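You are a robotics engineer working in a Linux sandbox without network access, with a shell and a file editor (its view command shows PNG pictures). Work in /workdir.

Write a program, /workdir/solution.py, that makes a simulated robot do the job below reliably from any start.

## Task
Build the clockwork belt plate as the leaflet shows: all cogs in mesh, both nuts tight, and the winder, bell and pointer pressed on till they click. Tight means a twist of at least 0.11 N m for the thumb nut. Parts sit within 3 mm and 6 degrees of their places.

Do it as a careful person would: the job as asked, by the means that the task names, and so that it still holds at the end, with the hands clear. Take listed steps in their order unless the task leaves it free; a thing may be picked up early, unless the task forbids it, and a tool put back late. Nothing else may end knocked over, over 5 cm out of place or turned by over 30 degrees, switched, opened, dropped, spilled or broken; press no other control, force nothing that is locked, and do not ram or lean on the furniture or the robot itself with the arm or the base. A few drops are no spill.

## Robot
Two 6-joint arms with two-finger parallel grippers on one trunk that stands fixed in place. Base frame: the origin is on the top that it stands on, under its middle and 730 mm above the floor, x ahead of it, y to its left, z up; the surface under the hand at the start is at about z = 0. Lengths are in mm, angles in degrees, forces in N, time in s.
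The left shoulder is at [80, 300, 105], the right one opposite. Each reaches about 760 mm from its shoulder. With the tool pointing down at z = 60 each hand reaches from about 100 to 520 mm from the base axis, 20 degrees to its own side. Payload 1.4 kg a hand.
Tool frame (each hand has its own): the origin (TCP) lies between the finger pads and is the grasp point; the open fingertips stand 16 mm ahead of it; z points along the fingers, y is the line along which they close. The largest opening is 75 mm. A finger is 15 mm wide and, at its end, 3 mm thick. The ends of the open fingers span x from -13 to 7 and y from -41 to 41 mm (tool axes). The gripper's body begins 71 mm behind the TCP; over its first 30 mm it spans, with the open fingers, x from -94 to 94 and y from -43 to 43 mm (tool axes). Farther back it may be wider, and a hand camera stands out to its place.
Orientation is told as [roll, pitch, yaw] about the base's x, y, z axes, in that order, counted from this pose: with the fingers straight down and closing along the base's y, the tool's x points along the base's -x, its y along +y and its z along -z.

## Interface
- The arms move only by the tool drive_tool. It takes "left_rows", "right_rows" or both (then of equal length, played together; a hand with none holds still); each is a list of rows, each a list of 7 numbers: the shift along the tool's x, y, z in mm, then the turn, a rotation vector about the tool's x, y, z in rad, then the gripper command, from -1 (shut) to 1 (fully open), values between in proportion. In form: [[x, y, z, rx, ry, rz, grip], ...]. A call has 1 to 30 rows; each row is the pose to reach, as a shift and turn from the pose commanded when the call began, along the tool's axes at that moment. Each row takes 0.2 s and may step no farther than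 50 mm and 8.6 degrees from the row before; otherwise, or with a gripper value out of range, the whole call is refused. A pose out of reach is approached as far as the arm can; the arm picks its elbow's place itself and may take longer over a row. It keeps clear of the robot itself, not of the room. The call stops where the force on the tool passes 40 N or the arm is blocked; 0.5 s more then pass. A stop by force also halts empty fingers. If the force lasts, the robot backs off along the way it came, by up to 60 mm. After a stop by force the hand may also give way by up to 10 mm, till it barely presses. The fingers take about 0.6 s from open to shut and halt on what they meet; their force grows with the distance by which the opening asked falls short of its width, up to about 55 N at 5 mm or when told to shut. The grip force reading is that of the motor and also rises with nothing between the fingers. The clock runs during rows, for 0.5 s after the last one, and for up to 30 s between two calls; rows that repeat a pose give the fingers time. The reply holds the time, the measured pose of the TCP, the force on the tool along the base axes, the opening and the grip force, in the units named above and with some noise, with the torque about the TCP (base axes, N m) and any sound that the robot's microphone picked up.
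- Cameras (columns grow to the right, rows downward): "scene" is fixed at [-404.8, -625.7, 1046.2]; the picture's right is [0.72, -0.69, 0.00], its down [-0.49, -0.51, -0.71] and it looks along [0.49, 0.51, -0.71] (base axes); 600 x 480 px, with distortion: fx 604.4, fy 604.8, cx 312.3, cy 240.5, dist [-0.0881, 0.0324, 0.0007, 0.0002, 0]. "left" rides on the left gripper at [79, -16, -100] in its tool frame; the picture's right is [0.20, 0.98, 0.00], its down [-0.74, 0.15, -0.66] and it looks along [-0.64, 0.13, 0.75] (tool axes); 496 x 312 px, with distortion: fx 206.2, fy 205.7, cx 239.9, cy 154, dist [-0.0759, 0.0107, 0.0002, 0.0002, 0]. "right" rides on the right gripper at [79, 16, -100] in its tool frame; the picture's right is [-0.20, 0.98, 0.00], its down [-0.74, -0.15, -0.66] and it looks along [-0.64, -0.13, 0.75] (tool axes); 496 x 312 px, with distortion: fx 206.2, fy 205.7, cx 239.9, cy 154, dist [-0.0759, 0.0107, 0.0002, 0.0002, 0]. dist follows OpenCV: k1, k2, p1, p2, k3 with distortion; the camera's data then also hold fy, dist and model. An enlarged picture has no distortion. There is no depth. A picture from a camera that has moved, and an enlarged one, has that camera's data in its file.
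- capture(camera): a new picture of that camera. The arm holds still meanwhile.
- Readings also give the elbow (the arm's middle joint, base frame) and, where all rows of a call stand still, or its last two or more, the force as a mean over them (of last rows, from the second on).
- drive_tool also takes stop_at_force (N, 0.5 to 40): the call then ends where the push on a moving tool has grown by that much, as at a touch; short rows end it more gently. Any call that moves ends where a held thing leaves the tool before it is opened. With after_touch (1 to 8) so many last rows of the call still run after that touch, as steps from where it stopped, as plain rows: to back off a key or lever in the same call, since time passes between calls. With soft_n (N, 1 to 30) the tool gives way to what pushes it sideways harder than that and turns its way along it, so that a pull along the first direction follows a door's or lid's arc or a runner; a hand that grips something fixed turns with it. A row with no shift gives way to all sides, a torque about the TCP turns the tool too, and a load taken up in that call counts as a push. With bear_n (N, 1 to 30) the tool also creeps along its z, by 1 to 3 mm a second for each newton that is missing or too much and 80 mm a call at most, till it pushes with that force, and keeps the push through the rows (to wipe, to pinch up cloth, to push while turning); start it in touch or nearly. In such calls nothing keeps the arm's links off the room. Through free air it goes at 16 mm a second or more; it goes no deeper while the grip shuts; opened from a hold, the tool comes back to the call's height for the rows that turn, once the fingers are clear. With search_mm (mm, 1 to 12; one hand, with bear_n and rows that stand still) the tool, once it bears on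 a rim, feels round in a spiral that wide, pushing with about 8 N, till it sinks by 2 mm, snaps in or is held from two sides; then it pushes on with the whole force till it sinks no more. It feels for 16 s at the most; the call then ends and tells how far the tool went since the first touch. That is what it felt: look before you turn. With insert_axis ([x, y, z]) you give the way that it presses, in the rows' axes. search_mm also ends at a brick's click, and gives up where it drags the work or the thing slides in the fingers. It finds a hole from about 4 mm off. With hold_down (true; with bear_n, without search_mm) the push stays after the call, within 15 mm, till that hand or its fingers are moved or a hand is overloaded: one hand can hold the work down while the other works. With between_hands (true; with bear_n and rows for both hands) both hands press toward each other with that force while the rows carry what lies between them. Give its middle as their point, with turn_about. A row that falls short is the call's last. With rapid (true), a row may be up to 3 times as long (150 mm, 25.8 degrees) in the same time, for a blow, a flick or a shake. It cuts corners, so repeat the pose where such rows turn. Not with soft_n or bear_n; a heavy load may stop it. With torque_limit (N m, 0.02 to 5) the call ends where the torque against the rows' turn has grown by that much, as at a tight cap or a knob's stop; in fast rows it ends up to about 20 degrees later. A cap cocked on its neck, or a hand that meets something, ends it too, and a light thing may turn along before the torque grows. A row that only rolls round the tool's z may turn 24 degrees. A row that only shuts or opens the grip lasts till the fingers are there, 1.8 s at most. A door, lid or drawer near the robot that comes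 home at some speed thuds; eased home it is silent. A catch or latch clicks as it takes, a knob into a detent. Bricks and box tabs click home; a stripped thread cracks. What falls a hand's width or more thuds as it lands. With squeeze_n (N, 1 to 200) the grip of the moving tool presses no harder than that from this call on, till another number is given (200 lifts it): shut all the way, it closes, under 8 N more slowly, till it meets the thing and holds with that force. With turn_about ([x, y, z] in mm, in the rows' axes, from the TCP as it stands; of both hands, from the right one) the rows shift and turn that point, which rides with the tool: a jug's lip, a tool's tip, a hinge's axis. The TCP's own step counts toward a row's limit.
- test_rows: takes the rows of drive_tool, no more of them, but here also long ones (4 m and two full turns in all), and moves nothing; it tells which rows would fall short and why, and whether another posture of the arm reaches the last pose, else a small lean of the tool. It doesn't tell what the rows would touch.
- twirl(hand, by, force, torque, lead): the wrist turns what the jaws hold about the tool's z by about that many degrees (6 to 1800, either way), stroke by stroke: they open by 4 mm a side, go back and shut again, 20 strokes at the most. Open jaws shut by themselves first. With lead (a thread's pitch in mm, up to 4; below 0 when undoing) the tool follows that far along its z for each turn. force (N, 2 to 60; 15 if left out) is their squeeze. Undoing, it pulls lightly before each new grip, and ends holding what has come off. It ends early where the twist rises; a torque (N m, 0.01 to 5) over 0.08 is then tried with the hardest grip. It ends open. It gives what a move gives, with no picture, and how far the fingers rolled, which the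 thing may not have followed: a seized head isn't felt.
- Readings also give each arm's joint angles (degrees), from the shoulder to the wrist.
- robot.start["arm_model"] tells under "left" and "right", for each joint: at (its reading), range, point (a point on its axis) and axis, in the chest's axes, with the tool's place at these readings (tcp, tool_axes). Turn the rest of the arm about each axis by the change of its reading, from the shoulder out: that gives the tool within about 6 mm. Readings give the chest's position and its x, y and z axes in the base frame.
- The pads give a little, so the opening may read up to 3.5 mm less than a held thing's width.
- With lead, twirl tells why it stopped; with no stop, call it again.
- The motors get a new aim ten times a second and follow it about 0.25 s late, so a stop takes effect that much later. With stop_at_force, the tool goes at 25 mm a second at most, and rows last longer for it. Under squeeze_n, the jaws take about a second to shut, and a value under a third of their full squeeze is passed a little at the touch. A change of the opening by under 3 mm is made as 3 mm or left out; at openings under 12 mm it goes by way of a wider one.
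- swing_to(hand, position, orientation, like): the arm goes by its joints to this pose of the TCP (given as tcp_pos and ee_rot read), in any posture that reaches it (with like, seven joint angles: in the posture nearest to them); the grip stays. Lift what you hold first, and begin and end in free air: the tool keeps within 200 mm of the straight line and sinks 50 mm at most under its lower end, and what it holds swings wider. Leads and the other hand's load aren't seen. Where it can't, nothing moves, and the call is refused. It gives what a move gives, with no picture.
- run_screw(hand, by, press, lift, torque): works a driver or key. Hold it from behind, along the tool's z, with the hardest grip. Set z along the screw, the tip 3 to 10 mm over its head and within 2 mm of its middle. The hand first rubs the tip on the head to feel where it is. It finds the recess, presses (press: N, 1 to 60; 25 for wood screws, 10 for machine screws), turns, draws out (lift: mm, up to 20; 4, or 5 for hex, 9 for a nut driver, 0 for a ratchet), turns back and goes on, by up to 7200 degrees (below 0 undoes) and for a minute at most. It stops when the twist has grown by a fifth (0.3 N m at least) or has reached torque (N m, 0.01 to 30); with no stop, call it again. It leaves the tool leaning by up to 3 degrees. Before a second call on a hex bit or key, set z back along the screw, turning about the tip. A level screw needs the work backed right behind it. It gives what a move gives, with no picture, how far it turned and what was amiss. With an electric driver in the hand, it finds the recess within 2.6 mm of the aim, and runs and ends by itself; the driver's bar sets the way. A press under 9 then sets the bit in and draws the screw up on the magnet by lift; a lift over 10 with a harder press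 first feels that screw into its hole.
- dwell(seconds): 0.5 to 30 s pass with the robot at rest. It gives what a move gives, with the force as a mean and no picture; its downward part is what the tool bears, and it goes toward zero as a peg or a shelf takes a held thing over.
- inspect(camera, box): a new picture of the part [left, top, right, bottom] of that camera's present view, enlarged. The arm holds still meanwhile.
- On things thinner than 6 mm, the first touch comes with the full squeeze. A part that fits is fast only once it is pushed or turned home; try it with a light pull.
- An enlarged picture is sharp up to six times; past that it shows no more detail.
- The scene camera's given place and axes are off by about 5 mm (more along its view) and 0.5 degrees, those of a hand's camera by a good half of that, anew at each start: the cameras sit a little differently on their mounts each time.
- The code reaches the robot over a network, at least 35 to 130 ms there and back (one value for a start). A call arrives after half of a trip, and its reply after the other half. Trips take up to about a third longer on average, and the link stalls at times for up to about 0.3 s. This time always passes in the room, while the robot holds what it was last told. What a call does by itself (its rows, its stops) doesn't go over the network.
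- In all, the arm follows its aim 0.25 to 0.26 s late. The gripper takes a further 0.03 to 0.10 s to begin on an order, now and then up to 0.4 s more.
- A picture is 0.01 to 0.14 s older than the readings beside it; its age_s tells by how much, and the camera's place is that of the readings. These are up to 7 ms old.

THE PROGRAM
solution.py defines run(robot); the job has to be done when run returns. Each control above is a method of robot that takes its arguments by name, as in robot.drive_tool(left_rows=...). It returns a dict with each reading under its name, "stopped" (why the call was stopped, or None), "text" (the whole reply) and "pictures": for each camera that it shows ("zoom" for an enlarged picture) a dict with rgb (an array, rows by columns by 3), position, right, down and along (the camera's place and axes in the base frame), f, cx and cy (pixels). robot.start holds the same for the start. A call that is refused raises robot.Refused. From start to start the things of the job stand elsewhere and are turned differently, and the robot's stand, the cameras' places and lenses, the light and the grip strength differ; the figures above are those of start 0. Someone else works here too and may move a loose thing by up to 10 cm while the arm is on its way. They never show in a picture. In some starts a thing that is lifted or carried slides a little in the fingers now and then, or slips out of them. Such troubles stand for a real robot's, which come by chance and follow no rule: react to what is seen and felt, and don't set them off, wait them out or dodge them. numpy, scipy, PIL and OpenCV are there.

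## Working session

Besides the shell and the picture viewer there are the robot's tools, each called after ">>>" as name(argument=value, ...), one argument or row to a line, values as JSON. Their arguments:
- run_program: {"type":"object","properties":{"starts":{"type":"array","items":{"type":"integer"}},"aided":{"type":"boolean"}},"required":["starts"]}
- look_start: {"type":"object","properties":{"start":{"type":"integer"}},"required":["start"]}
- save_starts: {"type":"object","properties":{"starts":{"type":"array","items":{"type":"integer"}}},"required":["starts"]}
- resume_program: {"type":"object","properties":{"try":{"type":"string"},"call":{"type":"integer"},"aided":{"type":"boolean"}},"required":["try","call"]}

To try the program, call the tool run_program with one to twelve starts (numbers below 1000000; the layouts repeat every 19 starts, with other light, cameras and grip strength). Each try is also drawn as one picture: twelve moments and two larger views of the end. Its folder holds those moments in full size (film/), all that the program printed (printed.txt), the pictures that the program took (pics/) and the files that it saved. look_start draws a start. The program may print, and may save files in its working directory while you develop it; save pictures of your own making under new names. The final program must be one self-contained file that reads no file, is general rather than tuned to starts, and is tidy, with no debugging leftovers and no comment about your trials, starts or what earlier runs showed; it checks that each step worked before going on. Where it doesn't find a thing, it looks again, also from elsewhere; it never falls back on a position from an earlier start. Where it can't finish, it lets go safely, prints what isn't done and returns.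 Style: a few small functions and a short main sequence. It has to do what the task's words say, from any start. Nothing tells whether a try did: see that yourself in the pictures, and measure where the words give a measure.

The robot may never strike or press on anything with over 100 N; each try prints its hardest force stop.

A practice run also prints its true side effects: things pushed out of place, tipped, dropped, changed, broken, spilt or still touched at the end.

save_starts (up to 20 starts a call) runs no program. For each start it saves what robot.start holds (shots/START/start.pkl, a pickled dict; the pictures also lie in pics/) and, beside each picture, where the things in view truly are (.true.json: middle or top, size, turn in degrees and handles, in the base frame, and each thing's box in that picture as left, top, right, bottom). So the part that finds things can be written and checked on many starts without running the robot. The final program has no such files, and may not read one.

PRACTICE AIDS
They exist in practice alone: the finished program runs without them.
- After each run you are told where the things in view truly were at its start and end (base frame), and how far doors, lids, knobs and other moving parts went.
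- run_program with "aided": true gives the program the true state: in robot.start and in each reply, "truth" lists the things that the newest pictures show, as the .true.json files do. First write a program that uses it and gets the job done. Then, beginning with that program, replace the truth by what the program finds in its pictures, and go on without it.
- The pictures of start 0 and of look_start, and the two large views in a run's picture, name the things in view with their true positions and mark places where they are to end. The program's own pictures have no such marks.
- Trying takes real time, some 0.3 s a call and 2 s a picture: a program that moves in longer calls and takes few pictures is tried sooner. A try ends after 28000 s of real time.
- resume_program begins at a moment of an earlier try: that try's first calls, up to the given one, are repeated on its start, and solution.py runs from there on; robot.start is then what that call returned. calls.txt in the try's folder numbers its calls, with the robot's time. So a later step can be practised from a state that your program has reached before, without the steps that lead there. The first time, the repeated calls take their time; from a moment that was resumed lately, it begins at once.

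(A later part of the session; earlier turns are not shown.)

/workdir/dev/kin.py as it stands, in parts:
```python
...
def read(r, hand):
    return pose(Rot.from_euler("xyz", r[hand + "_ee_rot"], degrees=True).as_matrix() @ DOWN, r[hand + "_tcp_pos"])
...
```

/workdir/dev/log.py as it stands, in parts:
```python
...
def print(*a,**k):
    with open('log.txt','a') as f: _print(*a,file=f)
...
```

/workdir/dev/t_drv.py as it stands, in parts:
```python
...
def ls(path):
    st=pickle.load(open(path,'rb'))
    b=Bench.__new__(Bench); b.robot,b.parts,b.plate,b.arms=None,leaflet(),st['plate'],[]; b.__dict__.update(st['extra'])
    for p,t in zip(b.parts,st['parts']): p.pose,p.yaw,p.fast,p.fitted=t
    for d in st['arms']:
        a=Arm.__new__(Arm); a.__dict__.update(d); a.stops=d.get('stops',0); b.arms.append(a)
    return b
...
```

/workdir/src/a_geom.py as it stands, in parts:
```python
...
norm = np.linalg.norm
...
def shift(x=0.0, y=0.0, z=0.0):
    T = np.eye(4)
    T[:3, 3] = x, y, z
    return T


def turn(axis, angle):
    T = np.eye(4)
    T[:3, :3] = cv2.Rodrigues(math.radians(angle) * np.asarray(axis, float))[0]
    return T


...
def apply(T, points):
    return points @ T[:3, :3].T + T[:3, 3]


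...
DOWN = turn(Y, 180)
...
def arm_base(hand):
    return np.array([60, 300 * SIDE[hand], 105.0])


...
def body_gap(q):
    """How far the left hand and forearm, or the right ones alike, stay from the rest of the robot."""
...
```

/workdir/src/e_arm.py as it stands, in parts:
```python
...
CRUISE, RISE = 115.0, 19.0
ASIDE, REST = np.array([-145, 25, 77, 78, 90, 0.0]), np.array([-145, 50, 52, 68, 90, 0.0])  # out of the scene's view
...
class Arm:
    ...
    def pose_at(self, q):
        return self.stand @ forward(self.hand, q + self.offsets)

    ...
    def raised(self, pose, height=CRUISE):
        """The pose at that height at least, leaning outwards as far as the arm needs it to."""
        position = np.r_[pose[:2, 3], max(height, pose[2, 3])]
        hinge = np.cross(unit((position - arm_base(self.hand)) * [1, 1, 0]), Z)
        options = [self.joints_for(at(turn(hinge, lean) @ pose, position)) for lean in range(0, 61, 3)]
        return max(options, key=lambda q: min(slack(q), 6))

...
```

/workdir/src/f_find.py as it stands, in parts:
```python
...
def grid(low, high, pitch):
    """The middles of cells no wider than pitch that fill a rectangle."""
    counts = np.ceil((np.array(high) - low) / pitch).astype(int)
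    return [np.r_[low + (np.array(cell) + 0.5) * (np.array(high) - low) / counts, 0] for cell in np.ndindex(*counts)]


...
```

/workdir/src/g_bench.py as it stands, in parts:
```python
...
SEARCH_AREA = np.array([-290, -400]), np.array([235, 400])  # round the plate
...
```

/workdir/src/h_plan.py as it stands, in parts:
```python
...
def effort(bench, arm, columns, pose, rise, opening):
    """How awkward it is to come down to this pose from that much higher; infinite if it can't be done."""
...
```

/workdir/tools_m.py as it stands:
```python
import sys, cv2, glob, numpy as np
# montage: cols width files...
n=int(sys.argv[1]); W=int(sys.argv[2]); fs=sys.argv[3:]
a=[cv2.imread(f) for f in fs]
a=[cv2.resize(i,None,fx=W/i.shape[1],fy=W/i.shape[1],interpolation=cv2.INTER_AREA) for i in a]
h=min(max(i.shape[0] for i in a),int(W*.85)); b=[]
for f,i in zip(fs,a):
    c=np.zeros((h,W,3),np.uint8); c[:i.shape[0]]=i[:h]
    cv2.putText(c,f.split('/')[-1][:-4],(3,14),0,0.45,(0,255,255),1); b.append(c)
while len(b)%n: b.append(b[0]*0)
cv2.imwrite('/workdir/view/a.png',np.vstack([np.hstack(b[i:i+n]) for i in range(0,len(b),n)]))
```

```bash
cd /workdir; cat src/a_geom.py | sed -n 60,146p; cat src/g_bench.py
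```

```text
def along_sight(eye, T, rise):
    """The pose T, slid along the line of sight till it is that much higher."""
    ray = T[:3, 3] - eye
    return shift(*ray * rise / ray[2]) @ T


def heading(T):
    return math.degrees(math.atan2(T[1, 0], T[0, 0]))


def levelled(T, height=0.0):
    return shift(*T[:2, 3], height) @ turn(Z, heading(T))


def tilt(T):
    return math.degrees(math.acos(np.clip(T[2, 2], -1, 1)))


def unit(v):
    return v / (norm(v, axis=-1, keepdims=True) + 1e-9)


# ---------------------------------------------------------------- kinematics

SIDE = {"left": 1, "right": -1}
DOWN = turn(Y, 180)
SHOULDER, UPPER_ARM, FOREARM, BEND, WRIST = 20.0, 264.0, 252.24, 13.76, 74.0
FLANGE = shift(44.0, 0, 166.3)
LOWEST = np.array([-148, -88, BEND + 14, -88, 2, -118.0])  # with the elbow short of straight
HIGHEST = np.array([173, 118, 175, 88, 178, 118.0])
HAND_BALLS = np.array([(-23, 0, -21, 49), (-28, 27, -92, 49), (-40, -24, -73, 39), (-39, 21, -175, 50),
                       (66, -15, -100, 22.0)])  # middle, radius
TRUNK_RODS = np.array([(0, 0, 0, 0, 0, 900, 10), (0, 0, 0, 0, 0, 10, 65),
                       (60, 300, 0, 0, 0, 72, 80), (60, -300, 0, 0, 0, 250, 125.0)])  # start, run, radius


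def arm_base(hand):
    return np.array([60, 300 * SIDE[hand], 105.0])


def forward(hand, q):
    """The tool's pose for six joint angles."""
    s = SIDE[hand]
    a, b = math.radians(q[1]), math.radians(q[1] + q[2] - BEND)
    wrist = shift(SHOULDER + UPPER_ARM * math.sin(a) + FOREARM * math.sin(b), 0,
                  UPPER_ARM * math.cos(a) + FOREARM * math.cos(b))
    return (shift(*arm_base(hand)) @ turn(Z, -s * q[0]) @ wrist @ turn(Y, sum(q[1:4]) - 180)
            @ shift(z=-WRIST) @ turn(X, s * (q[4] - 90)) @ turn(Z, s * q[5]) @ DOWN @ FLANGE)


def inverse(hand, T):
    """The joint angles for a tool pose; beyond the arm's length the elbow comes out straight."""
    s = SIDE[hand]
    w = T[:3, 3] - T[:3, :3] @ FLANGE[:3, 3] - arm_base(hand)
    yaw = math.degrees(math.atan2(w[1], w[0]))
    R = turn(Z, -yaw) @ T @ DOWN
    pitch, side, roll = math.atan2(R[0, 2], R[2, 2]), -math.asin(R[1, 2]), math.atan2(R[1, 0], R[1, 1])
    r, h = math.hypot(w[0], w[1]) - SHOULDER + WRIST * math.sin(pitch), w[2] + WRIST * math.cos(pitch)
    c = min(1, max(-1, (r * r + h * h - UPPER_ARM ** 2 - FOREARM ** 2) / (2 * UPPER_ARM * FOREARM)))
    lift = math.atan2(r, h) - math.atan2(FOREARM * math.sqrt(1 - c * c), UPPER_ARM + FOREARM * c)
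    q2, q3 = math.degrees(lift), math.degrees(math.acos(c)) + BEND
    return np.array([-s * yaw, q2, q3, math.degrees(pitch) + 180 - q2 - q3,
                     90 + s * math.degrees(side), s * math.degrees(roll)])


def body_gap(q):
    """How far the left hand and forearm, or the right ones alike, stay from the rest of the robot."""
    centres = apply(forward("left", q), HAND_BALLS[:, :3])[:, None]
    shoulder = shift(*arm_base("left")) @ turn(Z, -q[0]) @ shift(SHOULDER) @ turn(Y, q[1])
    rods = np.vstack([TRUNK_RODS, np.r_[shoulder[:3, 3], UPPER_ARM * shoulder[:3, 2], 45]])
    offsets, along = centres - rods[:, :3], rods[:, 3:6]
    share = ((offsets * along).sum(axis=2) / (along ** 2).sum(axis=1)).clip(0, 1)
    forearm = apply(shoulder @ shift(z=UPPER_ARM) @ turn(Y, q[2] - BEND), np.outer([0.25, 0.5, 0.75, 1], FOREARM * Z))
    return min((norm(offsets - share[..., None] * along, axis=2) - rods[:, 6] - HAND_BALLS[:, 3:]).min(),
               norm(forearm[:, :2], axis=1).min() - 85)


def slack(q):
    """How far the joints are from their limits and the arm from the robot's body."""
    return min((q - LOWEST).min(), (HIGHEST - q).min(), 4.5 + body_gap(q) / 6)


def tool_reading(reply, hand):
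    T = shift(*reply[hand + "_tcp_pos"])
    T[:3, :3] = Rotation.from_euler("xyz", reply[hand + "_ee_rot"], degrees=True).as_matrix()
    return T @ DOWN
# ---------------------------------------------------------------- the bench

SEARCH_AREA = np.array([-290, -400]), np.array([235, 400])  # round the plate


class Bench:
    """The arms, the plate and the parts, as far as they are known."""

    def __init__(self, robot):
        self.robot, self.parts = robot, leaflet()
        self.scene = camera_pose(robot.start["pictures"]["scene"])
        self.plate = self.board = None  # the board's things are told from the plate's first pose
        self.plate_lost = True
        self.missed = []  # (name, spot) for each part that a close look did not find
        self.arms = [Arm(robot, hand) for hand in SIDE]

    def note(self, part, pose):
        """Notes where a loose part is; whatever else was noted there was a mistake."""
        for other in self.parts:
            if other.pose is not None and not other.on_pin and norm((other.pose - pose)[:2, 3]) < 12:
                other.pose = None
        part.pose = pose

    def forget(self, part):
        """Drops a loose part's pose, as it isn't borne out."""
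        self.missed.append((part.name, part.pose[:3, 3]))
        part.pose = None

    def landmarks(self, without=None):
        """The plate's shape with the parts that are on it; of a cog only the hub, as it may turn."""
        shape = plate_shape()
        for part in self.parts:
            if part.fitted:
                edges = part.shape.edges
                edges = edges[norm(edges[:, :2], axis=1) < 8.1] if part.kind == "cog" else edges
                shape += Shape([edges], part.solids).placed(part.home(part.yaw))
            elif part.on_pin and part is not without:
                shape += Shape([], [(*solid[:4], False) for solid in part.solids]).placed(part.home(part.yaw))
        return shape

    def columns(self, without):
        """Upright cylinders (x, y, radius, top) round everything but one part."""
        rows = [(*apply(self.board, np.array([x, y, 0]))[:2], radius, top) for x, y, radius, top in FIXTURES]
        bodies = plate_shape().placed(self.plate).bodies
        for part in self.parts:
            pose = self.plate @ part.home(part.yaw) if part.on_pin else part.pose
            if part is not without and pose is not None:
                bodies += Shape([], part.solids).placed(pose).bodies
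        for frame, r0, r1, height, _ in bodies:
            middle, level, radius = apply(frame, height / 2 * Z), abs(frame[2, 2]), max(r0, r1)
            slant = math.sqrt(max(0, 1 - level ** 2))
            rows.append((*middle[:2], radius + slant * height / 2, middle[2] + level * height / 2 + slant * radius))
        return np.array(rows)


def scene_view(bench, frame, low, high, zoom):
    return photograph(bench.robot, "scene", bench.scene, apply(frame, corners([*low, 0], [*high, 50])), zoom)


def first_plate(bench):
    """The plate's pose, by the scene camera, whose own pose is set right by it, or else by a hand's camera."""
    shape, doubt, area = plate_shape(), [10, 10, 10, 0.5, 0.5, 3], ([160, -440], [460, 440])
    guesses, yaws = [shift(*spot) for spot in grid([220, -330], [400, 330], 95)], range(-12, 13, 2)
    seen = levelled(find_plate(scene_view(bench, np.eye(4), *area, 3), shape, guesses, 50, yaws, doubt)[0])
    seen, share = find_plate(scene_view(bench, seen, [-80, -130], [80, 130], 5), shape, [seen], 30, [-2, 0, 2], doubt)
    if share > SURE - 0.15:
        bench.scene = levelled(seen) @ inv(seen) @ bench.scene
        return levelled(seen)
    for arm, y in itertools.product(bench.arms, (230, 80)):
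        arm.travel(arm.raised(shift(280, y * SIDE[arm.hand], 170) @ DOWN))
        view = arm.look(corners([*area[0], 0], [*area[1], 0]), 0.5)
        arm.park()
        seen, share = regain_plate(view, shape, find_plate(view, shape, guesses, 50, yaws, doubt)[0])
        if share > SURE - 0.1:
            return levelled(along_sight(view.eye, seen, -seen[2, 3]))
    raise Trouble("the plate is not found")


def follow_plate(bench, view, shape):
    """Finds the plate anew if it has been moved."""
    doubt = [10, 10, 0.5, 0.1, 0.1, 3]
    if find_plate(view, shape, [bench.plate], 10, [-2, 0, 2], doubt)[1] < SURE - 0.15:
        for reach, angle in [(130, 30), (180, 180)][:1 + bench.plate_lost]:
            guesses = [bench.plate @ shift(*spot) for spot in grid([-reach, -reach], [reach, reach], 90)]
            seen, share = find_plate(view, shape, guesses, 50, range(-angle, angle + 1, 2), doubt)
            if share > SURE - 0.1:
                bench.plate = levelled(seen)
                break
    bench.plate_lost = False


def survey(bench):
    """Finds the plate and the loose parts with the scene camera, the arms swung aside."""
    for arm in bench.arms:
        arm.park()
    if bench.plate is None:
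        bench.plate = bench.board = first_plate(bench)
    view, shape = scene_view(bench, bench.board, *SEARCH_AREA, 5), bench.landmarks()
    follow_plate(bench, view, shape)
    cover(view, bench.plate, shape.edges)
    search(bench, view, [part for part in bench.parts if not (part.on_pin or part.strayed)],
           [apply(bench.board, spot) for spot in grid(*SEARCH_AREA, 90)])


def twins(part, parts):
    """A double cog looks much like the single one of its size."""
    return [other for other in parts if other is not part and not other.on_pin
            and other.kind == "cog" == part.kind and other.radius == part.radius]


def search(bench, view, parts, spots):
    """Looks for the parts in a view, those with most edges first, and notes where they are."""
    waiting, doubt = sorted(parts, key=lambda part: -len(part.shape.edges)), [3, 3, 1, 3, 3, 10]
    while waiting:
        part = waiting.pop(0)
        last = [] if part.pose is None else [centre(part, part.pose)]
        pose, share = find_part(view, part, bench, last, 12, doubt)
        if share < SURE + 0.1:
            pose, share = find_part(view, part, bench, spots, 48, doubt)
        if share < SURE:
            continue
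        options = [(share, part, pose)]
        for twin in twins(part, waiting):
            twin_pose, twin_share = find_part(view, twin, bench, [centre(part, pose)], 14, doubt)
            options.append((twin_share, twin, twin_pose))
        _, found, pose = max(options, key=lambda option: option[0])
        cover(view, pose, found.shape.edges)
        if sum(name == found.name and norm(spot - pose[:3, 3]) < 12 for name, spot in bench.missed) > 1:
            waiting.insert(0, part)
            continue
        bench.note(found, pose)
        if found is not part:
            waiting[waiting.index(found)] = part


def screen(view, shape, pose):
    """Tells a view what a thing at this pose hides."""
    solid = shape.placed(inv(view.pose) @ pose)
    view.screens.append(lambda points: solid.hides(points, np.zeros(3)))


def sight_plate(bench, arm, held=None):
    """A view by the hand's camera and the plate's pose in it."""
    shape = bench.landmarks(held)
    view = arm.look(apply(bench.plate, shape.edges[:, :3]), 0.33)
    if held:
        screen(view, Shape([], held.solids), arm.pose @ arm.grip)
    pose, share = find_plate(view, shape, [bench.plate], 7, [0], [3, 3, 3, 0.5, 0.5, 0.7])
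    if share < SURE - 0.05:
        pose, share = clearest(view, shape, [pose, regain_plate(view, shape, bench.plate)[0]])
    bench.plate_lost = share < SURE - 0.2
    if bench.plate_lost:
        raise Trouble("the plate is not seen")
    return view, pose


def sight_fingers(arm):
    shape = finger_outline(arm.width)
    view = arm.look(apply(arm.pose, shape.edges[:, :3]), 0.18)
    view.screens.clear()
    plane = facing(view, apply(arm.pose, FINGERTIP))
    guesses = [shift(*step * plane[:3, 2]) @ arm.pose for step in range(-12, 13, 3)]
    poses = [refine(view, shape, pose, [4, 4, 4, 0.2, 0.2, 0.2], (1.6, 1, 0.6, 0.4, 0.3))
             for pose in best_matches(match_poses(view, plane, 11, shape, guesses, 0.4), 3)]
    pose, share = clearest(view, shape, poses)
    if share > arm.fingers[0]:
        arm.fingers = share, apply(inv(view.pose) @ pose, FINGERTIP)


def calibrate(bench, arm):
    """Looks at the plate and at the fingers from several postures, to learn the arm's errors."""
    offset = (bench.plate[:3, 3] + [15, 0, 0] - arm_base(arm.hand)) * [1, 1, 0]
    bearing = math.degrees(math.atan2(offset[1], offset[0]))
    spot = shift(*arm_base(arm.hand)[:2], CRUISE - 10) @ turn(Z, bearing) @ shift(min(norm(offset), 430))
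    arm.opening = 56.0
    for x, y, yaw, lean in (-30, 0, 0, 8), (0, -20, 50, 5), (0, 20, -50, 5), (10, 0, 15, 30), (-60, 0, -15, 0):
        q = arm.raised(spot @ shift(x, y) @ turn(Y, -lean) @ turn(Z, yaw) @ DOWN, 0)
        arm.move([q]) if arm.plate_sightings else arm.travel(q)
        with contextlib.suppress(Trouble):
            view, seen = sight_plate(bench, arm)
            if agreement(view, bench.landmarks(), seen).mean() > SURE - 0.05:
                arm.plate_sightings.append((arm.q, bench.plate @ inv(seen) @ view.pose))
        if arm.fingers[0] < 0.85:
            sight_fingers(arm)
        arm.fit_errors()
    if len(arm.plate_sightings) < 3:
        arm.plate_sightings.clear()
        raise Trouble(f"the {arm.hand} camera does not find the plate")
    bench.plate_lost = False


def take_over(bench, arm):
    """Clears the bench for this arm."""
    for other in bench.arms:
        if other is not arm:
            other.park()
    if not arm.plate_sightings:
        calibrate(bench, arm)
```

```bash
cd /workdir; ls runs/038_start122 | head -30; ls runs/038_start122/pics | tail -5; sed -n 1,25p runs/038_start122/log.txt | cut -c1-220; sed -n 305,326p runs/038_start122/calls.txt | cut -c1-200; cat dev/log.py dev/m1.py dev/t_drv.py
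```

```text
calls.txt
film
film.png
log.txt
mosaic.pkl
pics
printed.txt
solution.py
state00.pkl
state01.pkl
state02.pkl
state03.pkl
state04.pkl
state05.pkl
state06.pkl
state07.pkl
state08.pkl
state15.pkl
v001_plate.jpg
v002_plate.jpg
v003_plate.jpg
v004_plate.jpg
v005_regain.jpg
v006_plate.jpg
v007_plate.jpg
v008_plate.jpg
v009_plate.jpg
v010_plate.jpg
v011_regain.jpg
v012_plate.jpg
727_zoom.png
728_zoom.json
728_zoom.png
729_zoom.json
729_zoom.png
Fri Dec 25 23:05:33 2026
    v001_plate 0.76 [331.51  53.03   4.22   0.3   -0.44   0.14] 1028
    v002_plate 0.77 [331.6   52.92   4.31   0.13  -0.61   0.12] 1027
    v003_plate 0.78 [331.63  52.86  -0.07  -0.01  -0.03   0.11] 1027
    scene gold double cog 0.77 (array([210.17, 262.89,   5.31]), 17.0)
    scene large gold cog 0.92 (array([ 365.02, -165.56,    9.74]), 1.0)
    scene butterfly winder 0.76 (array([ 260.37, -214.43,   17.68]), 101.4)
    scene copper double cog 0.91 (array([ 253.81, -102.13,    9.45]), 1.3)
    scene single copper cog 0.87 (array([415.53, 363.98,   9.37]), 0.9)
    scene middle silver cog 0.87 (array([276.93, 222.75,   8.98]), 1.1)
    scene bridge bar 0.97 (array([467.67,  53.58,  19.13]), 1.8)
    scene small silver cog 0.85 (array([ 438.48, -249.53,    8.9 ]), 0.6)
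    scene thumb nut 0.89 (array([333.16, 284.33,   8.67]), 0.5)
    scene thumb nut 0.88 (array([ 507.72, -138.31,    8.82]), 1.4)
    scene red pointer 0.89 (array([ 310.68, -276.81,    9.1 ]), 1.2)
    scene silver bell 0.74 (array([488.85, 345.5 ,   9.13]), 0.6)
    scene cream collar 0.97 (array([424.09, -62.5 ,   8.68]), 0.4)
    scene black pillar 0.78 (array([272.75, 382.02,   8.72]), 0.6)
    scene black pillar 0.00 None
    v004_plate 0.19 [322.31  51.16  -4.28  -0.22   0.31  -0.05] 882
    v005_regain 0.84 [315.87  54.05   3.87  -0.02   1.21   2.27]
    v006_plate 0.74 [331.4   51.88  -0.52  -0.08   0.29  -0.36] 929
    v007_plate 0.83 [330.52  52.76  -0.13  -0.04  -0.06   0.36] 722
    v008_plate 0.76 [332.58  53.11  -0.43   0.05  -0.06   0.29] 938
    v009_plate 0.77 [331.15  51.87  -0.06  -0.12  -0.19   0.01] 844
305 468.0 s drive_tool
306 468.2 s inspect
307 468.3 s inspect
308 475.2 s drive_tool
309 476.9 s drive_tool
310 476.9 s inspect
311 477.0 s inspect
312 477.0 s inspect
313 477.1 s inspect
314 477.1 s inspect
315 477.2 s inspect
316 477.2 s inspect
317 477.3 s inspect
318 477.4 s inspect
319 477.4 s inspect
320 477.5 s inspect
321 477.5 s inspect
322 477.6 s inspect
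323 477.6 s inspect
324 484.3 s drive_tool
325 485.0 s swing_to
326 486.0 s drive_tool
# ---- development logging
import pickle, os
np.set_printoptions(precision=2,suppress=True,linewidth=200)
_N=[0]; _T0=time.time(); _print=print
def print(*a,**k):
    with open('log.txt','a') as f: _print(*a,file=f)
def _shot(view,shape,pose,tag,size=420):
    u=projected(view,shape,pose)[1] if pose is not None else np.zeros((0,2))
    im=view.rgb[:,:,::-1].copy(); k=2 if im.shape[1]<700 else 1
    im=cv2.resize(im,None,fx=k,fy=k,interpolation=cv2.INTER_CUBIC)
    for p in (u+.5)*k-.5: cv2.circle(im,tuple(int(x) for x in np.round(p*16)),14,(255,255,0),-1,cv2.LINE_AA,4)
    _N[0]+=1; name=f'v{_N[0]:03d}_{tag}'.replace(' ','_'); cv2.imwrite(name+'.jpg',im); return name
def _keep(_name,view,**k):
    pickle.dump(dict(png=cv2.imencode('.png',view.rgb)[1],pose=view.pose,focal=view.focal,centre=view.centre,
        screens=[getattr(s,'keywords',None) for s in view.screens],**k),open(_name+'.pkl','wb'))
_fh=find_near
def find_near(view,part,guesses,reach,*a,**k):
    expected=guesses[1 if reach>5 else 0]
    pose,share=_fh(view,part,guesses,reach,*a,**k); n=_shot(view,part.shape,pose,('held ' if reach>5 else 'pin ')+part.name); _keep(n,view,expected=expected,found=pose,name=part.name)
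    print('   ',n,'%.2f'%share,None if pose is None else np.r_[pose[:3,3]-expected[:3,3],to_vector(inv(expected)@pose)[3:]]); return pose,share
_rp=regain_plate
def regain_plate(view,shape,guess):
    pose,share=_rp(view,shape,guess); n=_shot(view,shape,pose,'regain'); print('   ',n,'%.2f'%share,to_vector(pose)); return pose,share
_fp=find_plate
def find_plate(view,shape,guesses,reach,*a,**k):
    pose,share=_fp(view,shape,guesses,reach,*a,**k)
    if reach<=15:
        n=_shot(view,shape,pose,'plate'); print('   ',n,'%.2f'%share,to_vector(pose),len(projected(view,shape,pose)[0]))
    return pose,share
_fq=find_part
def find_part(view,part,bench,spots,reach,*a,**k):
    pose,share=_fq(view,part,bench,spots,reach,*a,**k)
    if reach>15:
        n='scene '+part.name
        if view.focal<2000 and norm(view.eye-bench.plate[:3,3])<600: n=_shot(view,part.shape,pose,'loose '+part.name); _keep(n,view,spots=spots,plate=bench.plate,found=pose,name=part.name)
        print('   ',n,'%.2f'%share,None if pose is None else (pose[:3,3],round(tilt(pose),1)))
    return pose,share
_se=search
def search(bench,view,*a,**k):
    if norm(view.eye-bench.plate[:3,3])>600 and not os.path.exists('mosaic.pkl'): _keep('mosaic',view,plate=bench.plate)
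    return _se(bench,view,*a,**k)
_cal=calibrate
def calibrate(bench,arm):
    _cal(bench,arm); print('    errors',arm.hand,arm.errors,arm.fingers)
class Counted:
    def __init__(s,robot,n=0): s.t=0; print(time.ctime()); s.r,s.n,s.start,s.Refused=robot,n,robot.start,robot.Refused
    def __getattr__(s,name):
        f=getattr(s.r,name)
        def call(**k):
            r=f(**k); s.n+=1; s.t=r.get('time',s.t)
            extra=[l for l in r['text'].split('\n') if not l.startswith(('left_','right_','left joints allow','right joints allow','time:','chest','stops so far','stopped in'))]
            if name not in('inspect','capture') and (extra or r.get('stopped')): print('    !',s.n,name,r.get('stopped'),extra)
            return r
        return call
def save_state(bench,i):
    r=bench.robot; bench.robot=None
    for a in bench.arms: a.robot=None
    st=dict(plate=bench.plate,parts=[(p.pose,p.yaw,p.fast,p.fitted) for p in bench.parts],arms=[dict(a.__dict__) for a in bench.arms],n=r.n,i=i,start=r.start,extra={k:v for k,v in bench.__dict__.items() if k not in('robot','parts','arms','plate')})
    pickle.dump(st,open(f'state{i:02d}.pkl','wb')); bench.robot=r
    for a in bench.arms: a.robot=r
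    print(f'== step {i} {bench.parts[i].name if i<15 else ""}: call {r.n}, {time.time()-_T0:.0f} s, sim {r.t:.0f}')
def load_state(robot,path):
    st=pickle.load(open(path,'rb')); r=Counted(robot,st['n']); r.start=st['start']
    b=Bench.__new__(Bench); b.robot,b.parts,b.plate,b.arms=r,leaflet(),st['plate'],[]; b.__dict__.update(st['extra'])
    for p,t in zip(b.parts,st['parts']): p.pose,p.yaw,p.fast,p.fitted=t
    for d in st['arms']:
        a=Arm.__new__(Arm); a.__dict__.update(d); a.robot=r; a.command=d.get('command',a.aim); a.stops=d.get('stops',0); a.fingers=d.get('fingers',(SURE,None)); a.trails=d.get('trails',np.array([TRAIL,TRAIL+[0,0,0,.9,0,0]])); b.arms.append(a)
    return b,st['i']
def truth(robot,*names):
    r=robot.capture(camera='left'); r2=robot.capture(camera='scene'); seen=[]
    T=r.get('truth',[]),r2.get('truth',[])
    for t in T:
        for o in (t if isinstance(t,list) else t.get('things',[])):
            line=(o['name'],o.get('centre'),o.get('yaw'),o.get('tilt'))
            if any(n in o['name'] for n in names) and line not in seen: seen.append(line)
    print('    truth',seen)
_SL=[]; _send=Arm.send
def _s2(self,aims,**k):
    try: _send(self,aims,**k)
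    finally:
        _SL.append((self.hand,self.q,self.command,self.reply[self.hand+'_force'],self.reply[self.hand+'_torque'])); pass
Arm.send=_s2
_install=install; _run=run; _B=[]
def install(bench,part):
    save_state(bench,bench.parts.index(part)); _B[:]=[bench]
    try: _install(bench,part)
    except Trouble:
        import traceback; print('FAILED',part.name,traceback.format_exc()[-600:]); raise
def run(robot):
    _run(Counted(robot)); bench=_B[0]; save_state(bench,15)
    _print('fitted',''.join('%x'%p.setbacks if p.fitted else 'X' for p in bench.parts))
exec(open('/workdir/dev/lib.py').read())
def ls(path):
    st=pickle.load(open(path,'rb'))
    b=Bench.__new__(Bench); b.robot,b.parts,b.plate,b.arms=None,leaflet(),st['plate'],[]; b.__dict__.update(st['extra'])
    for p,t in zip(b.parts,st['parts']): p.pose,p.yaw,p.fast,p.fitted=t
    for d in st['arms']:
        a=Arm.__new__(Arm); a.__dict__.update(d); a.stops=d.get('stops',0); b.arms.append(a)
    return b
for r in sorted(glob.glob('/workdir/runs/032_*')):
  for i in (10,11):
    try: b=ls(r+f'/state{i}.pkl')
    except FileNotFoundError: continue
    p=b.parts[i]; t=time.time()
    L=[len(stroke_range(a,over_nut(b.plate,p))) for a in b.arms]
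    e=mounting(b,p); c,a=e.best_arm(p.pose) if p.pose is not None else (0,None)
    print(r[-3:],i,b.plate[:2,3],L,[x.parked for x in b.arms],'driver',driver(b,p).hand,'fetch',a and a.hand,round(c,1),round(time.time()-t,1))
  try: b=ls(r+'/state14.pkl')
  except FileNotFoundError: continue
  p=b.parts[14]; p.yaw=-90; p.pose=b.plate@p.home(-90)
  e=Errand(b,p,[p.pose],10); print('   pointer',[round(e.grasp(a,p.pose)[0],1) for a in b.arms])
```

```bash
cd /workdir; cat > dev/t_122.py <<'E'
exec(open('dev/t_drv.py').read().split('for r in')[0])
b=ls('runs/038_start122/state08.pkl'); part=b.parts[8]
for a in b.arms: a.goal=a.q=a.aim=REST.copy()
print(b.missed,b.board[:3,3])
spots=[apply(b.board,s) for s in grid(*SEARCH_AREA,135)]
spots=sorted(spots,key=lambda s:norm(s-arm_base('left')))
columns=b.columns(None)
for spot in spots:
    options=[]
    for arm,yaw in itertools.product(b.arms,(0,55,-55,100,-100)):
        x,y,_=spot-arm_base(arm.hand)
        q=arm.raised(shift(*spot[:2])@turn(Z,math.degrees(math.atan2(y,x))+yaw)@DOWN)
        cost=effort(b,arm,columns,arm.pose_at(q),0,75)+0.01*math.hypot(x,y)+4*arm.parked
        options.append((cost,q,arm,yaw))
    c,q,arm,yaw=min(options,key=lambda o:o[0])
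    start,end=ASIDE,arm.raised(arm.pose_at(q))
    across=[arm.raised(arm.pose_at(bb),CRUISE-3) for bb in np.linspace(start,end,4)[1:-1]]
    route=[start,*across,end,q]
    g=[min(body_gap(x) for x in np.linspace(u,v,12)) for u,v in zip(route,route[1:])]
    print(spot[:2].round(),arm.hand,yaw,round(c,1),q.round(),np.round(g))
E
python3 dev/t_122.py; python3 tools_m.py 2 700 runs/038_start122/film.png >/dev/null; ls runs/038_start122/film
```

```text
[] [331.6   52.92   0.  ]
[107. 252.] left 0 inf [ 49. -38. 132.  87.  89.   6.] [ 83.  36. -26. -26.]
[107. 386.] left 0 16.3 [-65. -31. 129.  82.  89.  -1.] [88. 45. -5. -5.]
[238. 253.] left 0 6.0 [ 15. -11. 117.  75.  89.   3.] [103.  77.  44.  44.]
[107. 119.] left 0 6.1 [ 77.  -9. 115.  75.  89.   4.] [104.  81.  49.  49.]
[238. 386.] left 0 6.1 [-27.  -8. 115.  75.  89.   1.] [104.  82.  51.  51.]
[238. 119.] left 0 6.7 [ 46.   4. 102.  74.  89.   3.] [112. 101.  87.  87.]
[369. 253.] left 0 7.3 [ 9. 17. 88. 77. 89.  2.] [116. 113. 110. 110.]
[107. -14.] right 0 8.1 [81. 12. 94. 77. 91.  2.] [113. 105.  25.  25.]
[369. 386.] left 0 7.3 [-16.  18.  85.  77.  89.   2.] [116. 114. 111. 111.]
[370. 120.] left 0 8.7 [31. 28. 72. 81. 89.  3.] [117. 116. 115. 115.]
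[239. -14.] right 0 8.4 [58. 23. 79. 81. 91.  2.] [115. 112. 109. 109.]
[370. -14.] right 0 8.6 [43. 36. 58. 80. 91.  2.] [118. 122. 124. 124.]
[501. 253.] left -55 10.4 [ 11.  36.  60.  77.  90. -48.] [118. 125. 141. 162.]
[500. 387.] left 0 9.4 [-11.  39.  54.  76.  89.   2.] [118. 127. 132. 134.]
[ 108. -148.] right 0 6.7 [ 72. -16. 121.  78.  91.   2.] [97. 65. 25. 25.]
[501. 120.] left 0 12.4 [23. 44. 44. 77. 89.  3.] [118. 128. 130. 132.]
[ 239. -147.] right 0 6.5 [ 40.   1. 106.  76.  91.   2.] [108.  92.  71.  71.]
[501. -13.] right 0 15.2 [33. 46. 44. 66. 91.  2.] [118. 138. 153. 165.]
[ 370. -147.] right 0 7.6 [26. 23. 79. 78. 91.  2.] [118. 117. 117. 117.]
[ 108. -281.] left 0 inf [86. 68. 14. 99. 89.  3.] [118. 173. -15. -81.]
[ 239. -281.] right 0 5.9 [  5. -10. 117.  77.  91.   1.] [101.  75.  40.  40.]
[ 501. -147.] right 0 12.0 [19. 44. 46. 79. 91.  2.] [118. 126. 127. 127.]
[ 370. -280.] right 0 7.2 [ 3. 18. 86. 79. 91.  2.] [114. 110. 105. 105.]
[ 502. -280.] right 0 9.7 [ 2. 40. 52. 79. 91.  2.] [118. 124. 126. 126.]
00_0s.png
01_61s.png
02_95s.png
03_123s.png
04_155s.png
05_195s.png
06_263s.png
07_330s.png
08_411s.png
09_517s.png
10_679s.png
11_798s.png
```

```bash
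cd /workdir; for s in 124 126 134; do echo "#### $s"; awk '/== step 14 /{f=1} f' runs/038_start$s/log.txt | grep -v gap | cut -c1-200; done; cat src/f_find.py; grep -n -A22 "def pointer" src/d_kit.py
```

```text
#### 124
== step 14 red pointer: call 755, 3229 s, sim 1098
red pointer [436.01 282.29   8.69] left 4.087571355966163
    v159_loose_red_pointer 0.86 (array([433.74, 285.65,  10.34]), 0.4)
  loose [433.32 285.71  10.39] 1.3879925353222404
    v160_held_red_pointer 0.75 [ 0.58 -4.86 -2.93 -0.77  1.   -0.62]
    v161_held_red_pointer 0.83 [ 0.15 -0.2  -0.32 -0.33 -0.01  0.03]
    v162_plate 0.68 [314.27 150.48  -0.39  -0.5    0.06  -0.35] 827
  depth 9.468622616958207 9.16636682615183 [ 0.83 -0.73]
    v163_held_red_pointer 0.80 [-1.61  1.61  3.42  0.81 -1.02  0.06]
    v164_plate 0.68 [314.08 150.32   0.    -0.5    0.56  -0.36] 705
  entry 8.758247550269257 9.615136237273745 0.30051852422217734 0.610569195107702
    v165_plate 0.68 [316.45 149.23  -0.2   -0.6    0.04  -0.18] 747
    v166_pin_red_pointer 0.83 [-0.27 -0.19  2.33  1.02 -1.64  0.39]
  check 0.83439076 2.0131719806507777 0.30492323816166766 1.9306603218510738 -89.37922836694315
    v167_plate 0.68 [315.21 149.94  -0.19  -0.67  -0.13  -0.26] 693
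    v168_pin_red_pointer 0.83 [-0.2  -0.27  1.96  0.34 -1.29  1.25]
  check 0.8300375 1.8549930497548293 0.26635918623015387 1.3397332829000668 -88.13526222761452
  press 8 0.16396120827447902 [ 0.2  -0.73] -0.13521374992742644 [0.3, -0.6, 10.1]
  press 14 -0.835345082178172 [-0.19 -1.03] -0.2352096519363403 [-0.5, -1.4, 17.3]
    ! 792 drive_tool None ['heard: snap']
  press 18 -1.937593711152104 [-0.42 -1.44] -0.2355121298601856 [0.6, -1.2, 21.0]
    v169_plate 0.70 [316.7  148.97   0.1   -0.66  -0.13  -0.2 ] 731
    v170_pin_red_pointer 0.82 [ 0.36 -0.25  0.76  1.2  -1.09 11.62]
  check 0.8152573 1.084602667945754 0.1221995096280184 1.6205737928463506 -78.72363707780899
All parts are fitted.
== step 15 : call 800, 3400 s, sim 1169
#### 126
== step 14 red pointer: call 755, 3145 s, sim 1164
red pointer [ 474.66 -100.44    9.03] right 11.819114744418467
    v163_loose_red_pointer 0.78 (array([ 471.12, -104.8 ,    8.99]), 0.4)
  loose [ 470.92 -104.86    9.08] 0.07644001467502903
    v164_held_red_pointer 0.73 [ 2.28  4.77 -3.84 -1.81  0.32  1.78]
    v165_held_red_pointer 0.78 [-0.03 -0.22 -0.3  -0.34  0.24 -5.54]
    v166_plate 0.67 [318.38  46.6   -3.26  -0.66   0.41   0.08] 651
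  depth 9.461074014408197 9.083965807121949 [ 0.46 -0.7 ]
    v167_held_red_pointer 0.76 [ 0.08 -0.01 -0.07  0.22  0.18  0.22]
    v168_plate 0.68 [318.56  47.2   -2.82  -0.52   0.31   0.1 ] 602
  entry 8.26068388776172 9.348260417873838 0.410362747571502 0.2847753302562547
    v169_plate 0.71 [320.99  48.84  -1.72  -0.25   0.08  -0.03] 582
    v170_pin_red_pointer 0.77 [ 0.21 -0.77  0.89  0.11 -0.14 -0.47]
  check 0.7727263 1.7135734742259627 0.2925480186334524 0.18128953331152772 -90.24671284321204
    v171_plate 0.57 [318.49  45.84  -0.41  -0.03   0.73  -0.06] 1070
    v172_pin_red_pointer 0.70 [ 0.07 -0.16  2.42  0.68  0.24 -0.74]
  check 0.69893384 2.181982994811448 0.10987298433919852 0.725517664898072 -90.98652616832794
  press 8 -0.37923904215872994 [-0.52 -0.71] 0.31451594192009236 [-0.7, 0.5, 10.1]
  press 14 -1.2800005770935314 [-0.72 -0.12] 0.41451742570574823 [0.3, 0.8, 17.1]
    ! 797 drive_tool None ['heard: snap']
  press 18 -2.477885636028205 [-1.16  0.16] 0.4153265635636657 [0.2, -1.2, 19.7]
    v173_plate 0.61 [320.37  47.25   0.14   0.05   0.16  -0.04] 455
    v174_pin_red_pointer 0.74 [ -0.41  -0.56   2.06   0.9    0.52 -11.99]
  check 0.74339354 1.0438102998080476 0.33430598829938163 1.0394547121282975 -101.56801035000258
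All parts are fitted.
== step 15 : call 806, 3334 s, sim 1259
#### 134
== step 14 red pointer: call 1146, 4913 s, sim 1671
red pointer [426.12 -51.99   9.18] right 10.930344361332399
    v201_loose_red_pointer 0.85 (array([422.22, -51.94,   7.28]), 2.9)
  loose [422.12 -52.5    6.81] -2.187456803138777
    v202_held_red_pointer 0.76 [-0.35 -0.12 -2.52  0.93  0.05 -0.05]
    v203_held_red_pointer 0.65 [-0.13 -2.12  2.69  0.05  1.25 -0.43]
    v204_plate 0.46 [334.7   64.59  -0.98   0.09   0.58   6.06] 480
  depth 10.124256992568732 9.658021904023755 [-0.11  1.25]
    v205_held_red_pointer 0.61 [-0.22 -6.41  5.35  0.77 -4.68 -1.32]
    v206_plate 0.47 [334.56  64.82  -0.89   0.15   0.67   5.99] 365
  entry 8.704342674893477 9.628016655698048 0.3416456204006503 0.6179126301741003
    v207_plate 0.51 [338.13  66.82   0.51   0.69  -0.08   5.89] 768
    v208_pin_red_pointer 0.81 [ 0.17 -1.22  3.52  0.69  0.95 -0.77]
  check 0.8144948 2.0642098829065407 0.5242501638823366 1.1700119621860574 -91.0584533766232
    v209_plate 0.54 [336.29  62.19  -2.    -0.03   0.49   5.8 ] 937
    v210_pin_red_pointer 0.78 [-0.48 -1.69  4.62  1.06 -0.13 -2.85]
  check 0.7810856 2.497309647517747 0.8481787718184368 1.0649664938747063 -93.90713244926643
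  press 8 1.9005669881751146 [-1.17  0.22] 0.45296410038009843 [-0.2, -0.2, 11.1]
  press 14 1.37337971395025 [-1.92  0.42] 0.6505245624457411 [1.6, -0.4, 17.8]
    ! 1189 drive_tool None ['heard: snap']
  press 18 0.349939740490818 [-1.75  0.71] 0.6650420627667922 [-1.1, -1.8, 21.1]
    v211_plate 0.55 [337.54  65.61  -0.12   0.22   0.06   6.59] 599
    v212_pin_red_pointer 0.74 [-0.47 -0.74  0.83 -0.64 -0.55 -0.36]
  check 0.74027133 -0.013734314123424397 0.2924175004109867 0.8446937819892426 -89.79085607634227
All parts are fitted.
== step 15 : call 1198, 5126 s, sim 1758
# ---------------------------------------------------------------- finding things

SURE = 0.5  # the share of its edges that a thing has to show
PLATE_REACHES = 2.5, 2, 1.5, 1, 0.7, 0.6
ON_ITS_SIDE = shift(-14, 0, 8.4) @ turn(Y, 102)  # how the winder lies


def ground(bench, points, margin=0.0):
    """The height of the table, the board, the plate or the leaflet under each point."""
    local = apply(inv(bench.board), points)[..., :2]
    height = np.where((abs(local - BOARD_MIDDLE) < BOARD_HALF + margin).all(axis=-1), BOARD_TOP, 0)
    height = np.where((abs(apply(inv(bench.plate), points)[..., :2]) < [56, 105]).all(axis=-1), PLATE_TOP, height)
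    return np.maximum(height, np.where(abs(local[..., 1]) < 215, (local[..., 0] - 226) / 0.79, 0))


def grid(low, high, pitch):
    """The middles of cells no wider than pitch that fill a rectangle."""
    counts = np.ceil((np.array(high) - low) / pitch).astype(int)
    return [np.r_[low + (np.array(cell) + 0.5) * (np.array(high) - low) / counts, 0] for cell in np.ndindex(*counts)]


def corners(low, high):
    return np.array(list(itertools.product(*zip(low, high))), float)


def best_matches(matches, count):
    return [pose for _, pose in sorted(matches, key=lambda match: -match[0])[:count]]


def clearest(view, shape, poses):
    """The pose for which the view bears out the shape's edges best, and the share of them that it shows."""
    fits = [(pose, agreement(view, shape, pose)) for pose in poses] or [(None, np.zeros(1))]
    pose, edges = max(fits, key=lambda fit: fit[1].sum() / math.sqrt(len(fit[1])))
    return pose, edges.mean()


def find_plate(view, shape, guesses, reach, yaws, doubt):
    """The plate's pose near one of the guesses, and the share of its edges that is seen."""
    matches = []
    for guess in guesses:
        plane = guess @ shift(z=30) if reach > 15 else facing(view, apply(guess, 30 * Z))
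        matches += match_poses(view, plane, reach, shape, [guess @ turn(Z, yaw) for yaw in yaws], 0.7)
    if reach > 15:
        return find_plate(view, shape, best_matches(matches, 2), 8, np.arange(-2, 2.1, 0.5), doubt)
    return clearest(view, shape, [refine(view, shape, best_matches(matches, 1)[0], doubt, PLATE_REACHES)])


def regain_plate(view, shape, guess):
    """The same for a hand's camera whose own pose is far off."""
    guesses = [along_sight(view.eye, guess, rise) for rise in (-11, 0, 11)]
    searches = [(guess, guess @ shift(z=30))] + [(pose, facing(view, apply(pose, 30 * Z))) for pose in guesses]
    poses = []
    for pose, plane in searches:
        turned = [pose @ turn(Z, yaw) for yaw in range(-8, 9, 2)]
        poses += best_matches(match_poses(view, plane, 45, shape, turned, 1), 2)
    doubt = [10, 10, 10, 4, 4, 4]
    return clearest(view, shape, [refine(view, shape, pose, doubt, (4, 4, 3, 3) + PLATE_REACHES) for pose in poses])


def resting_poses(part, bench, spot, reach, sight):
    """The ways a part may rest near a spot: flat, across the board's edge, or as it fell."""
    offset = apply(inv(bench.board), spot)[:2] - BOARD_MIDDLE
    rests = [shift(z=BAR_STAND if part.kind == "bar" else min(BOARD_TOP, ground(bench, spot)))]
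    for axis in 0, 1:
        if part.kind != "bar" and abs(abs(offset[axis]) - BOARD_HALF[axis]) < reach + 10:
            hinge = np.cross(Z, bench.board[:3, axis]) * np.sign(offset[axis])
            rests += [shift(z=5) @ turn(hinge, angle) for angle in ((-28, 28) if part.kind == "winder" else (12, 21))]
    if norm(sight) > 400:  # seen edge-on from afar, it would look like any straight line
        rests[1:] = [rest for rest in rests[1:] if unit(sight) @ rest[:3, 2] > 0.25]
    yaws = np.arange(0, part.period or 1, part.yaw_step)
    if part.kind == "bar":
        yaws = heading(bench.board) + np.arange(-6, 7, part.yaw_step)
    posture = ON_ITS_SIDE if part.kind == "winder" else np.eye(4)
    poses = [rest @ turn(Z, yaw) @ posture for rest in rests for yaw in yaws]
    poses += [rests[0] @ pose for pose in part.fallen_poses] if part.strayed else []
    return [shift(*spot[:2]) @ pose for pose in poses]


def has_colour(view, part, pose):
    """Tells the three small round parts apart, which have the same outline from above."""
    if part.kind not in ("collar", "pillar", "pointer"):
        return True
    axis = np.linspace(0.1, 1, 6) * part.height
    points = np.vstack([circle(5.2, z)[:, :3] for z in axis])
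    red, green, blue = np.median(sample(view.rgb, view.pixels(apply(pose, points))[None])[0], axis=0) + 5
    if red > 1.7 * green and red > 1.7 * blue and red > 60:
        return part.kind == "pointer"
    return green > 50 if part.kind == "collar" else green < 100 and part.kind == "pillar"


def refined(view, part, poses, doubt):
    if part.name == "gold double cog":  # its two wheels line up only twice in a turn
        poses = [refine(view, part.shape, pose, doubt) for pose in poses]
        poses = [clearest(view, part.shape, [pose @ turn(Z, k * part.period) for k in range(8)])[0] for pose in poses]
    return [refine(view, part.shape, pose, doubt) for pose in poses]


def seen_all_round(view, shape, pose):
    """Whether edges of all directions are borne out, which a mere straight line in the view doesn't do."""
    edges, normals = agreement(view, shape, pose), projected(view, shape, pose)[2]
    weights = (normals @ circle(1, 0)[:, :2].T) ** 2
    return len(edges) > 1 and (edges @ weights > 0.15 * weights.sum(axis=0)).all()


def afloat(bench, part, pose):
    """How far a part at this pose is over what it should rest on; the board's edge is only roughly known."""
    if part.kind == "bar" and pose[2, 3] > BAR_STAND - 5:
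        return pose[2, 3] - BAR_STAND
    points = apply(pose, part.hull)
    return np.clip(0, *((points[:, 2] - ground(bench, points, margin)).min() for margin in (5, -5)))


def can_rest(bench, part, pose):
    """A part is clear of the robot's feet; if aslant, it lies across the board's edge, or fell short of the leaflet."""
    spot = centre(part, pose)
    x, y, _ = apply(inv(bench.board), spot)
    if min(norm((spot - foot)[:2]) for foot in (0, *map(arm_base, SIDE))) < 85:
        return False
    posture = ON_ITS_SIDE if part.kind == "winder" else np.eye(4)
    if tilt(pose @ inv(posture)) < 8:
        return True
    return x < 195 or abs(y) > 230 if part.strayed else apply(pose, part.hull)[:, 2].min() < 4.5


def in_sight(view, part, pose):
    """Whether the view shows enough of a part's edges to tell it by."""
    edges = part.shape.seen_from(apply(inv(pose), view.eye))
    return len(projected(view, part.shape, pose)[0]) > 0.45 * len(edges)


def find_part(view, part, bench, spots, reach, doubt):
    """The pose of a loose part within reach of one of the spots, and the share of its edges that is seen."""
    matches = []
    for spot in spots:
        poses = resting_poses(part, bench, spot, reach, view.eye - spot)
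        middle = np.r_[spot[:2], poses[0][2, 3] + min(part.height / 2, 8)]
        if view.shows(view.pixels(middle + corners([-reach, -reach, 0], [reach, reach, 0]) * 0.7)).any():
            found = match_poses(view, shift(*middle), reach, part.shape, poses)
            matches += sorted(found, key=lambda match: -match[0])[:1 if reach > 15 else 3 + 9 * part.strayed]
    poses = best_matches(matches, 8 + 8 * part.strayed)
    if reach > 15:
        return find_part(view, part, bench, [centre(part, pose) for pose in poses], 12, doubt)
    poses = [along_sight(view.eye, pose, -afloat(bench, part, pose)) for pose in poses
             if ground(bench, pose[:3, 3]) <= PLATE_TOP]
    poses = [pose for pose in poses
             if can_rest(bench, part, pose) and in_sight(view, part, pose) and has_colour(view, part, pose)]
    poses = refined(view, part, poses, np.maximum(doubt, [0, 0, 0, 8, 8, 0]) if part.strayed else doubt)
    return clearest(view, part.shape, [pose for pose in poses if seen_all_round(view, part.shape, pose)])


def centre(part, pose):
    return apply(pose, Z * part.height / 2)


def cover(view, pose, points):
    """Takes a thing that is known out of the search."""
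    outline = cv2.convexHull(view.pixels(apply(pose, points[:, :3])).astype(np.int32))
    cv2.fillConvexPoly(view.covered, outline, 1)
    cv2.polylines(view.covered, [outline], True, 1, 3)


def find_near(view, part, guesses, reach, doubt, turning):
    """The pose of a part that is close to one of the guesses, and the share of its edges that is seen."""
    yaws, matches = np.arange(-2, 3) * part.yaw_step if turning else [0], []
    for guess in guesses:
        plane = facing(view, apply(guess, part.height / 2 * Z))
        matches += match_poses(view, plane, reach, part.shape, [guess @ turn(Z, yaw) for yaw in yaws], 0.4)
    return clearest(view, part.shape, refined(view, part, best_matches(matches, 3), doubt))


def onto_pin(eye, part, pose, home):
    """Slides a pose along the line of sight to its pin; gives its height over its home and how far it misses."""
    middle = apply(pose, part.height / 2 * Z)
    ways = np.column_stack([np.r_[Z, 0], np.r_[unit(eye - middle), 0.25]])
    gap = np.r_[middle - apply(home, part.height / 2 * Z), 0]
    runs = np.linalg.lstsq(ways, gap, rcond=None)[0]
    return runs[0], norm(ways @ runs - gap)
151:def pointer():
152-    tail = [path([(7, 2.55 * s, 2.3), (19.5, 0.3 * s, 2.3)]) for s in (1, -1)]
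153-    shape = sleeve(7, 0, 10.2) + Shape([circle(5.1, 13), circle(3.3, 0), *tail], [body(7, 10.2, 5.1, 13)])
154-    hold = Hold(14, 3.5, (0, 15, 30, 150, 165, 180, 195, 210, 330, 345))  # with the tail between the fingers
155-    return Part("red pointer", "pointer", shape, 21, 13, hold, "front right", 38.0, 360, 12, (Hold(14, 8),))
156-
157-
158-def bell():
159-    shape = Shape([circle(16.9, 0), circle(14, 14)], [body(16.9, 0, 16.9, 9), body(16.9, 9, 14, 14, smooth=False)])
160-    return Part("silver bell", "bell", shape, 17, 18, Hold(34, 1.5), "front middle", 38.0)
161-
162-
163-def winder():
164-    wing = sleeve(9.7, -2, 2, 4.42) + Shape([circle(4.42, -2)])
165-    shape = sum((wing.placed(shift(0, y, 22.8) @ turn(Y, 90)) for y in (-10.05, 10.05)), sleeve(6, 0, 10.9))
166-    return Part("butterfly winder", "winder", shape, 33, 33, Hold(39.5, 19, (0, 180)), "front left", 38.0, 360, 7,
167-                (Hold(39.5, 22.8, (0, 180)), Hold(12, 3.5, tuple(range(0, 360, 9)))))
168-
169-
170-def leaflet():
171-    """The parts, in the order of the leaflet's steps."""
172-    return [spacer("cream collar", "collar", 10, 2, "back middle", WASHER_TOP),
173-            cog("large gold cog", [(24, 6)], 18, "front left"),
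```

```bash
cd /workdir; python3 tools_m.py 3 520 runs/038_start124/v166_pin_red_pointer.jpg runs/038_start124/v168_pin_red_pointer.jpg runs/038_start124/v170_pin_red_pointer.jpg runs/038_start126/v170_pin_red_pointer.jpg runs/038_start126/v172_pin_red_pointer.jpg runs/038_start126/v174_pin_red_pointer.jpg; for f in runs/03[78]*/log.txt; do echo -n "$f "; awk '/== step 14 /{f=1} f' $f | grep -E "check|press" | awk '{ if ($1=="check") printf "c%.1f(h%.1f) ", $NF, $3; else printf "p%s:%.1f ", $2,$3}'; echo; done
```

```text
runs/037_start112/log.txt c-89.3(h1.6) c-89.0(h1.3) p8:0.8 p14:0.4 p18:-0.1 p22:-1.3 c-90.4(h0.8) 
runs/037_start113/log.txt c-87.0(h3.0) c-87.0(h2.1) p8:0.3 p14:-1.0 p18:-2.5 c-91.5(h1.1) 
runs/037_start114/log.txt c-90.1(h2.1) c-90.1(h1.8) p8:1.1 p14:0.8 p18:0.5 p22:-0.3 c-90.6(h0.0) 
runs/037_start115/log.txt c-90.6(h2.3) c-90.5(h2.3) p8:2.1 p14:1.7 p18:0.3 c-89.7(h0.4) 
runs/037_start116/log.txt 
runs/037_start117/log.txt c-90.4(h0.8) c-93.5(h1.9) p8:0.7 p14:-0.4 p18:-1.3 p22:-1.8 p26:-3.2 c-91.4(h1.1) 
runs/037_start118/log.txt c-85.7(h3.0) c-84.5(h2.0) p8:0.9 p14:0.5 p18:-0.8 c-90.2(h0.8) 
runs/037_start119/log.txt c-90.3(h0.7) c-90.2(h1.2) p8:-1.4 p14:-2.3 p18:-2.7 p22:-4.4 c-89.1(h0.9) 
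runs/037_start120/log.txt c-89.5(h2.5) c-90.1(h2.2) p8:-0.5 p14:-1.1 p18:-2.4 c-94.0(h1.0) 
runs/037_start128/log.txt 
runs/037_start129/log.txt c-87.4(h2.6) c-86.1(h1.7) p8:0.0 p14:-0.5 p18:-1.5 c-92.8(h1.1) 
runs/037_start130/log.txt c-89.9(h2.9) c-90.4(h2.8) p8:1.3 p14:0.5 p18:-0.6 c-90.6(h1.5) 
runs/038_start121/log.txt c-91.4(h2.1) c-92.7(h2.3) p8:1.5 p14:1.0 p18:-0.3 c-91.1(h1.8) 
runs/038_start122/log.txt 
runs/038_start123/log.txt c-88.4(h2.8) c-89.9(h2.2) p8:0.4 p14:-0.4 p18:-2.1 c-92.7(h2.0) 
runs/038_start124/log.txt c-89.4(h2.0) c-88.1(h1.9) p8:0.2 p14:-0.8 p18:-1.9 c-78.7(h1.1) 
runs/038_start125/log.txt c-89.9(h2.1) c-90.0(h2.1) p8:2.1 p14:0.9 p18:0.3 p22:-1.1 c-90.3(h0.9) 
runs/038_start126/log.txt c-90.2(h1.7) c-91.0(h2.2) p8:-0.4 p14:-1.3 p18:-2.5 c-101.6(h1.0) 
runs/038_start127/log.txt c-91.0(h2.6) c-90.4(h1.8) p8:0.9 p14:0.4 p18:-0.8 c-91.0(h1.0) 
runs/038_start134/log.txt c-91.1(h2.1) c-93.9(h2.5) p8:1.9 p14:1.4 p18:0.3 c-89.8(h-0.0) 
runs/038_start135/log.txt c-92.1(h1.7) c-90.8(h2.7) p8:1.7 p14:1.2 p18:0.9 p22:-0.3 c-90.1(h2.0) 
runs/038_start147/log.txt c-90.3(h2.6) c-90.1(h2.0) p8:0.4 p14:-0.6 p18:-1.2 p22:-2.5 c-93.5(h0.5) 
runs/038_start148/log.txt c-90.4(h2.4) c-90.7(h2.0) p8:0.7 p14:0.1 p18:-1.1 c-93.2(h1.1) 
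runs/038_start149/log.txt c-89.6(h2.5) c-90.2(h2.1) p8:0.6 p14:0.0 p18:-1.3 c-92.5(h1.5) 
```

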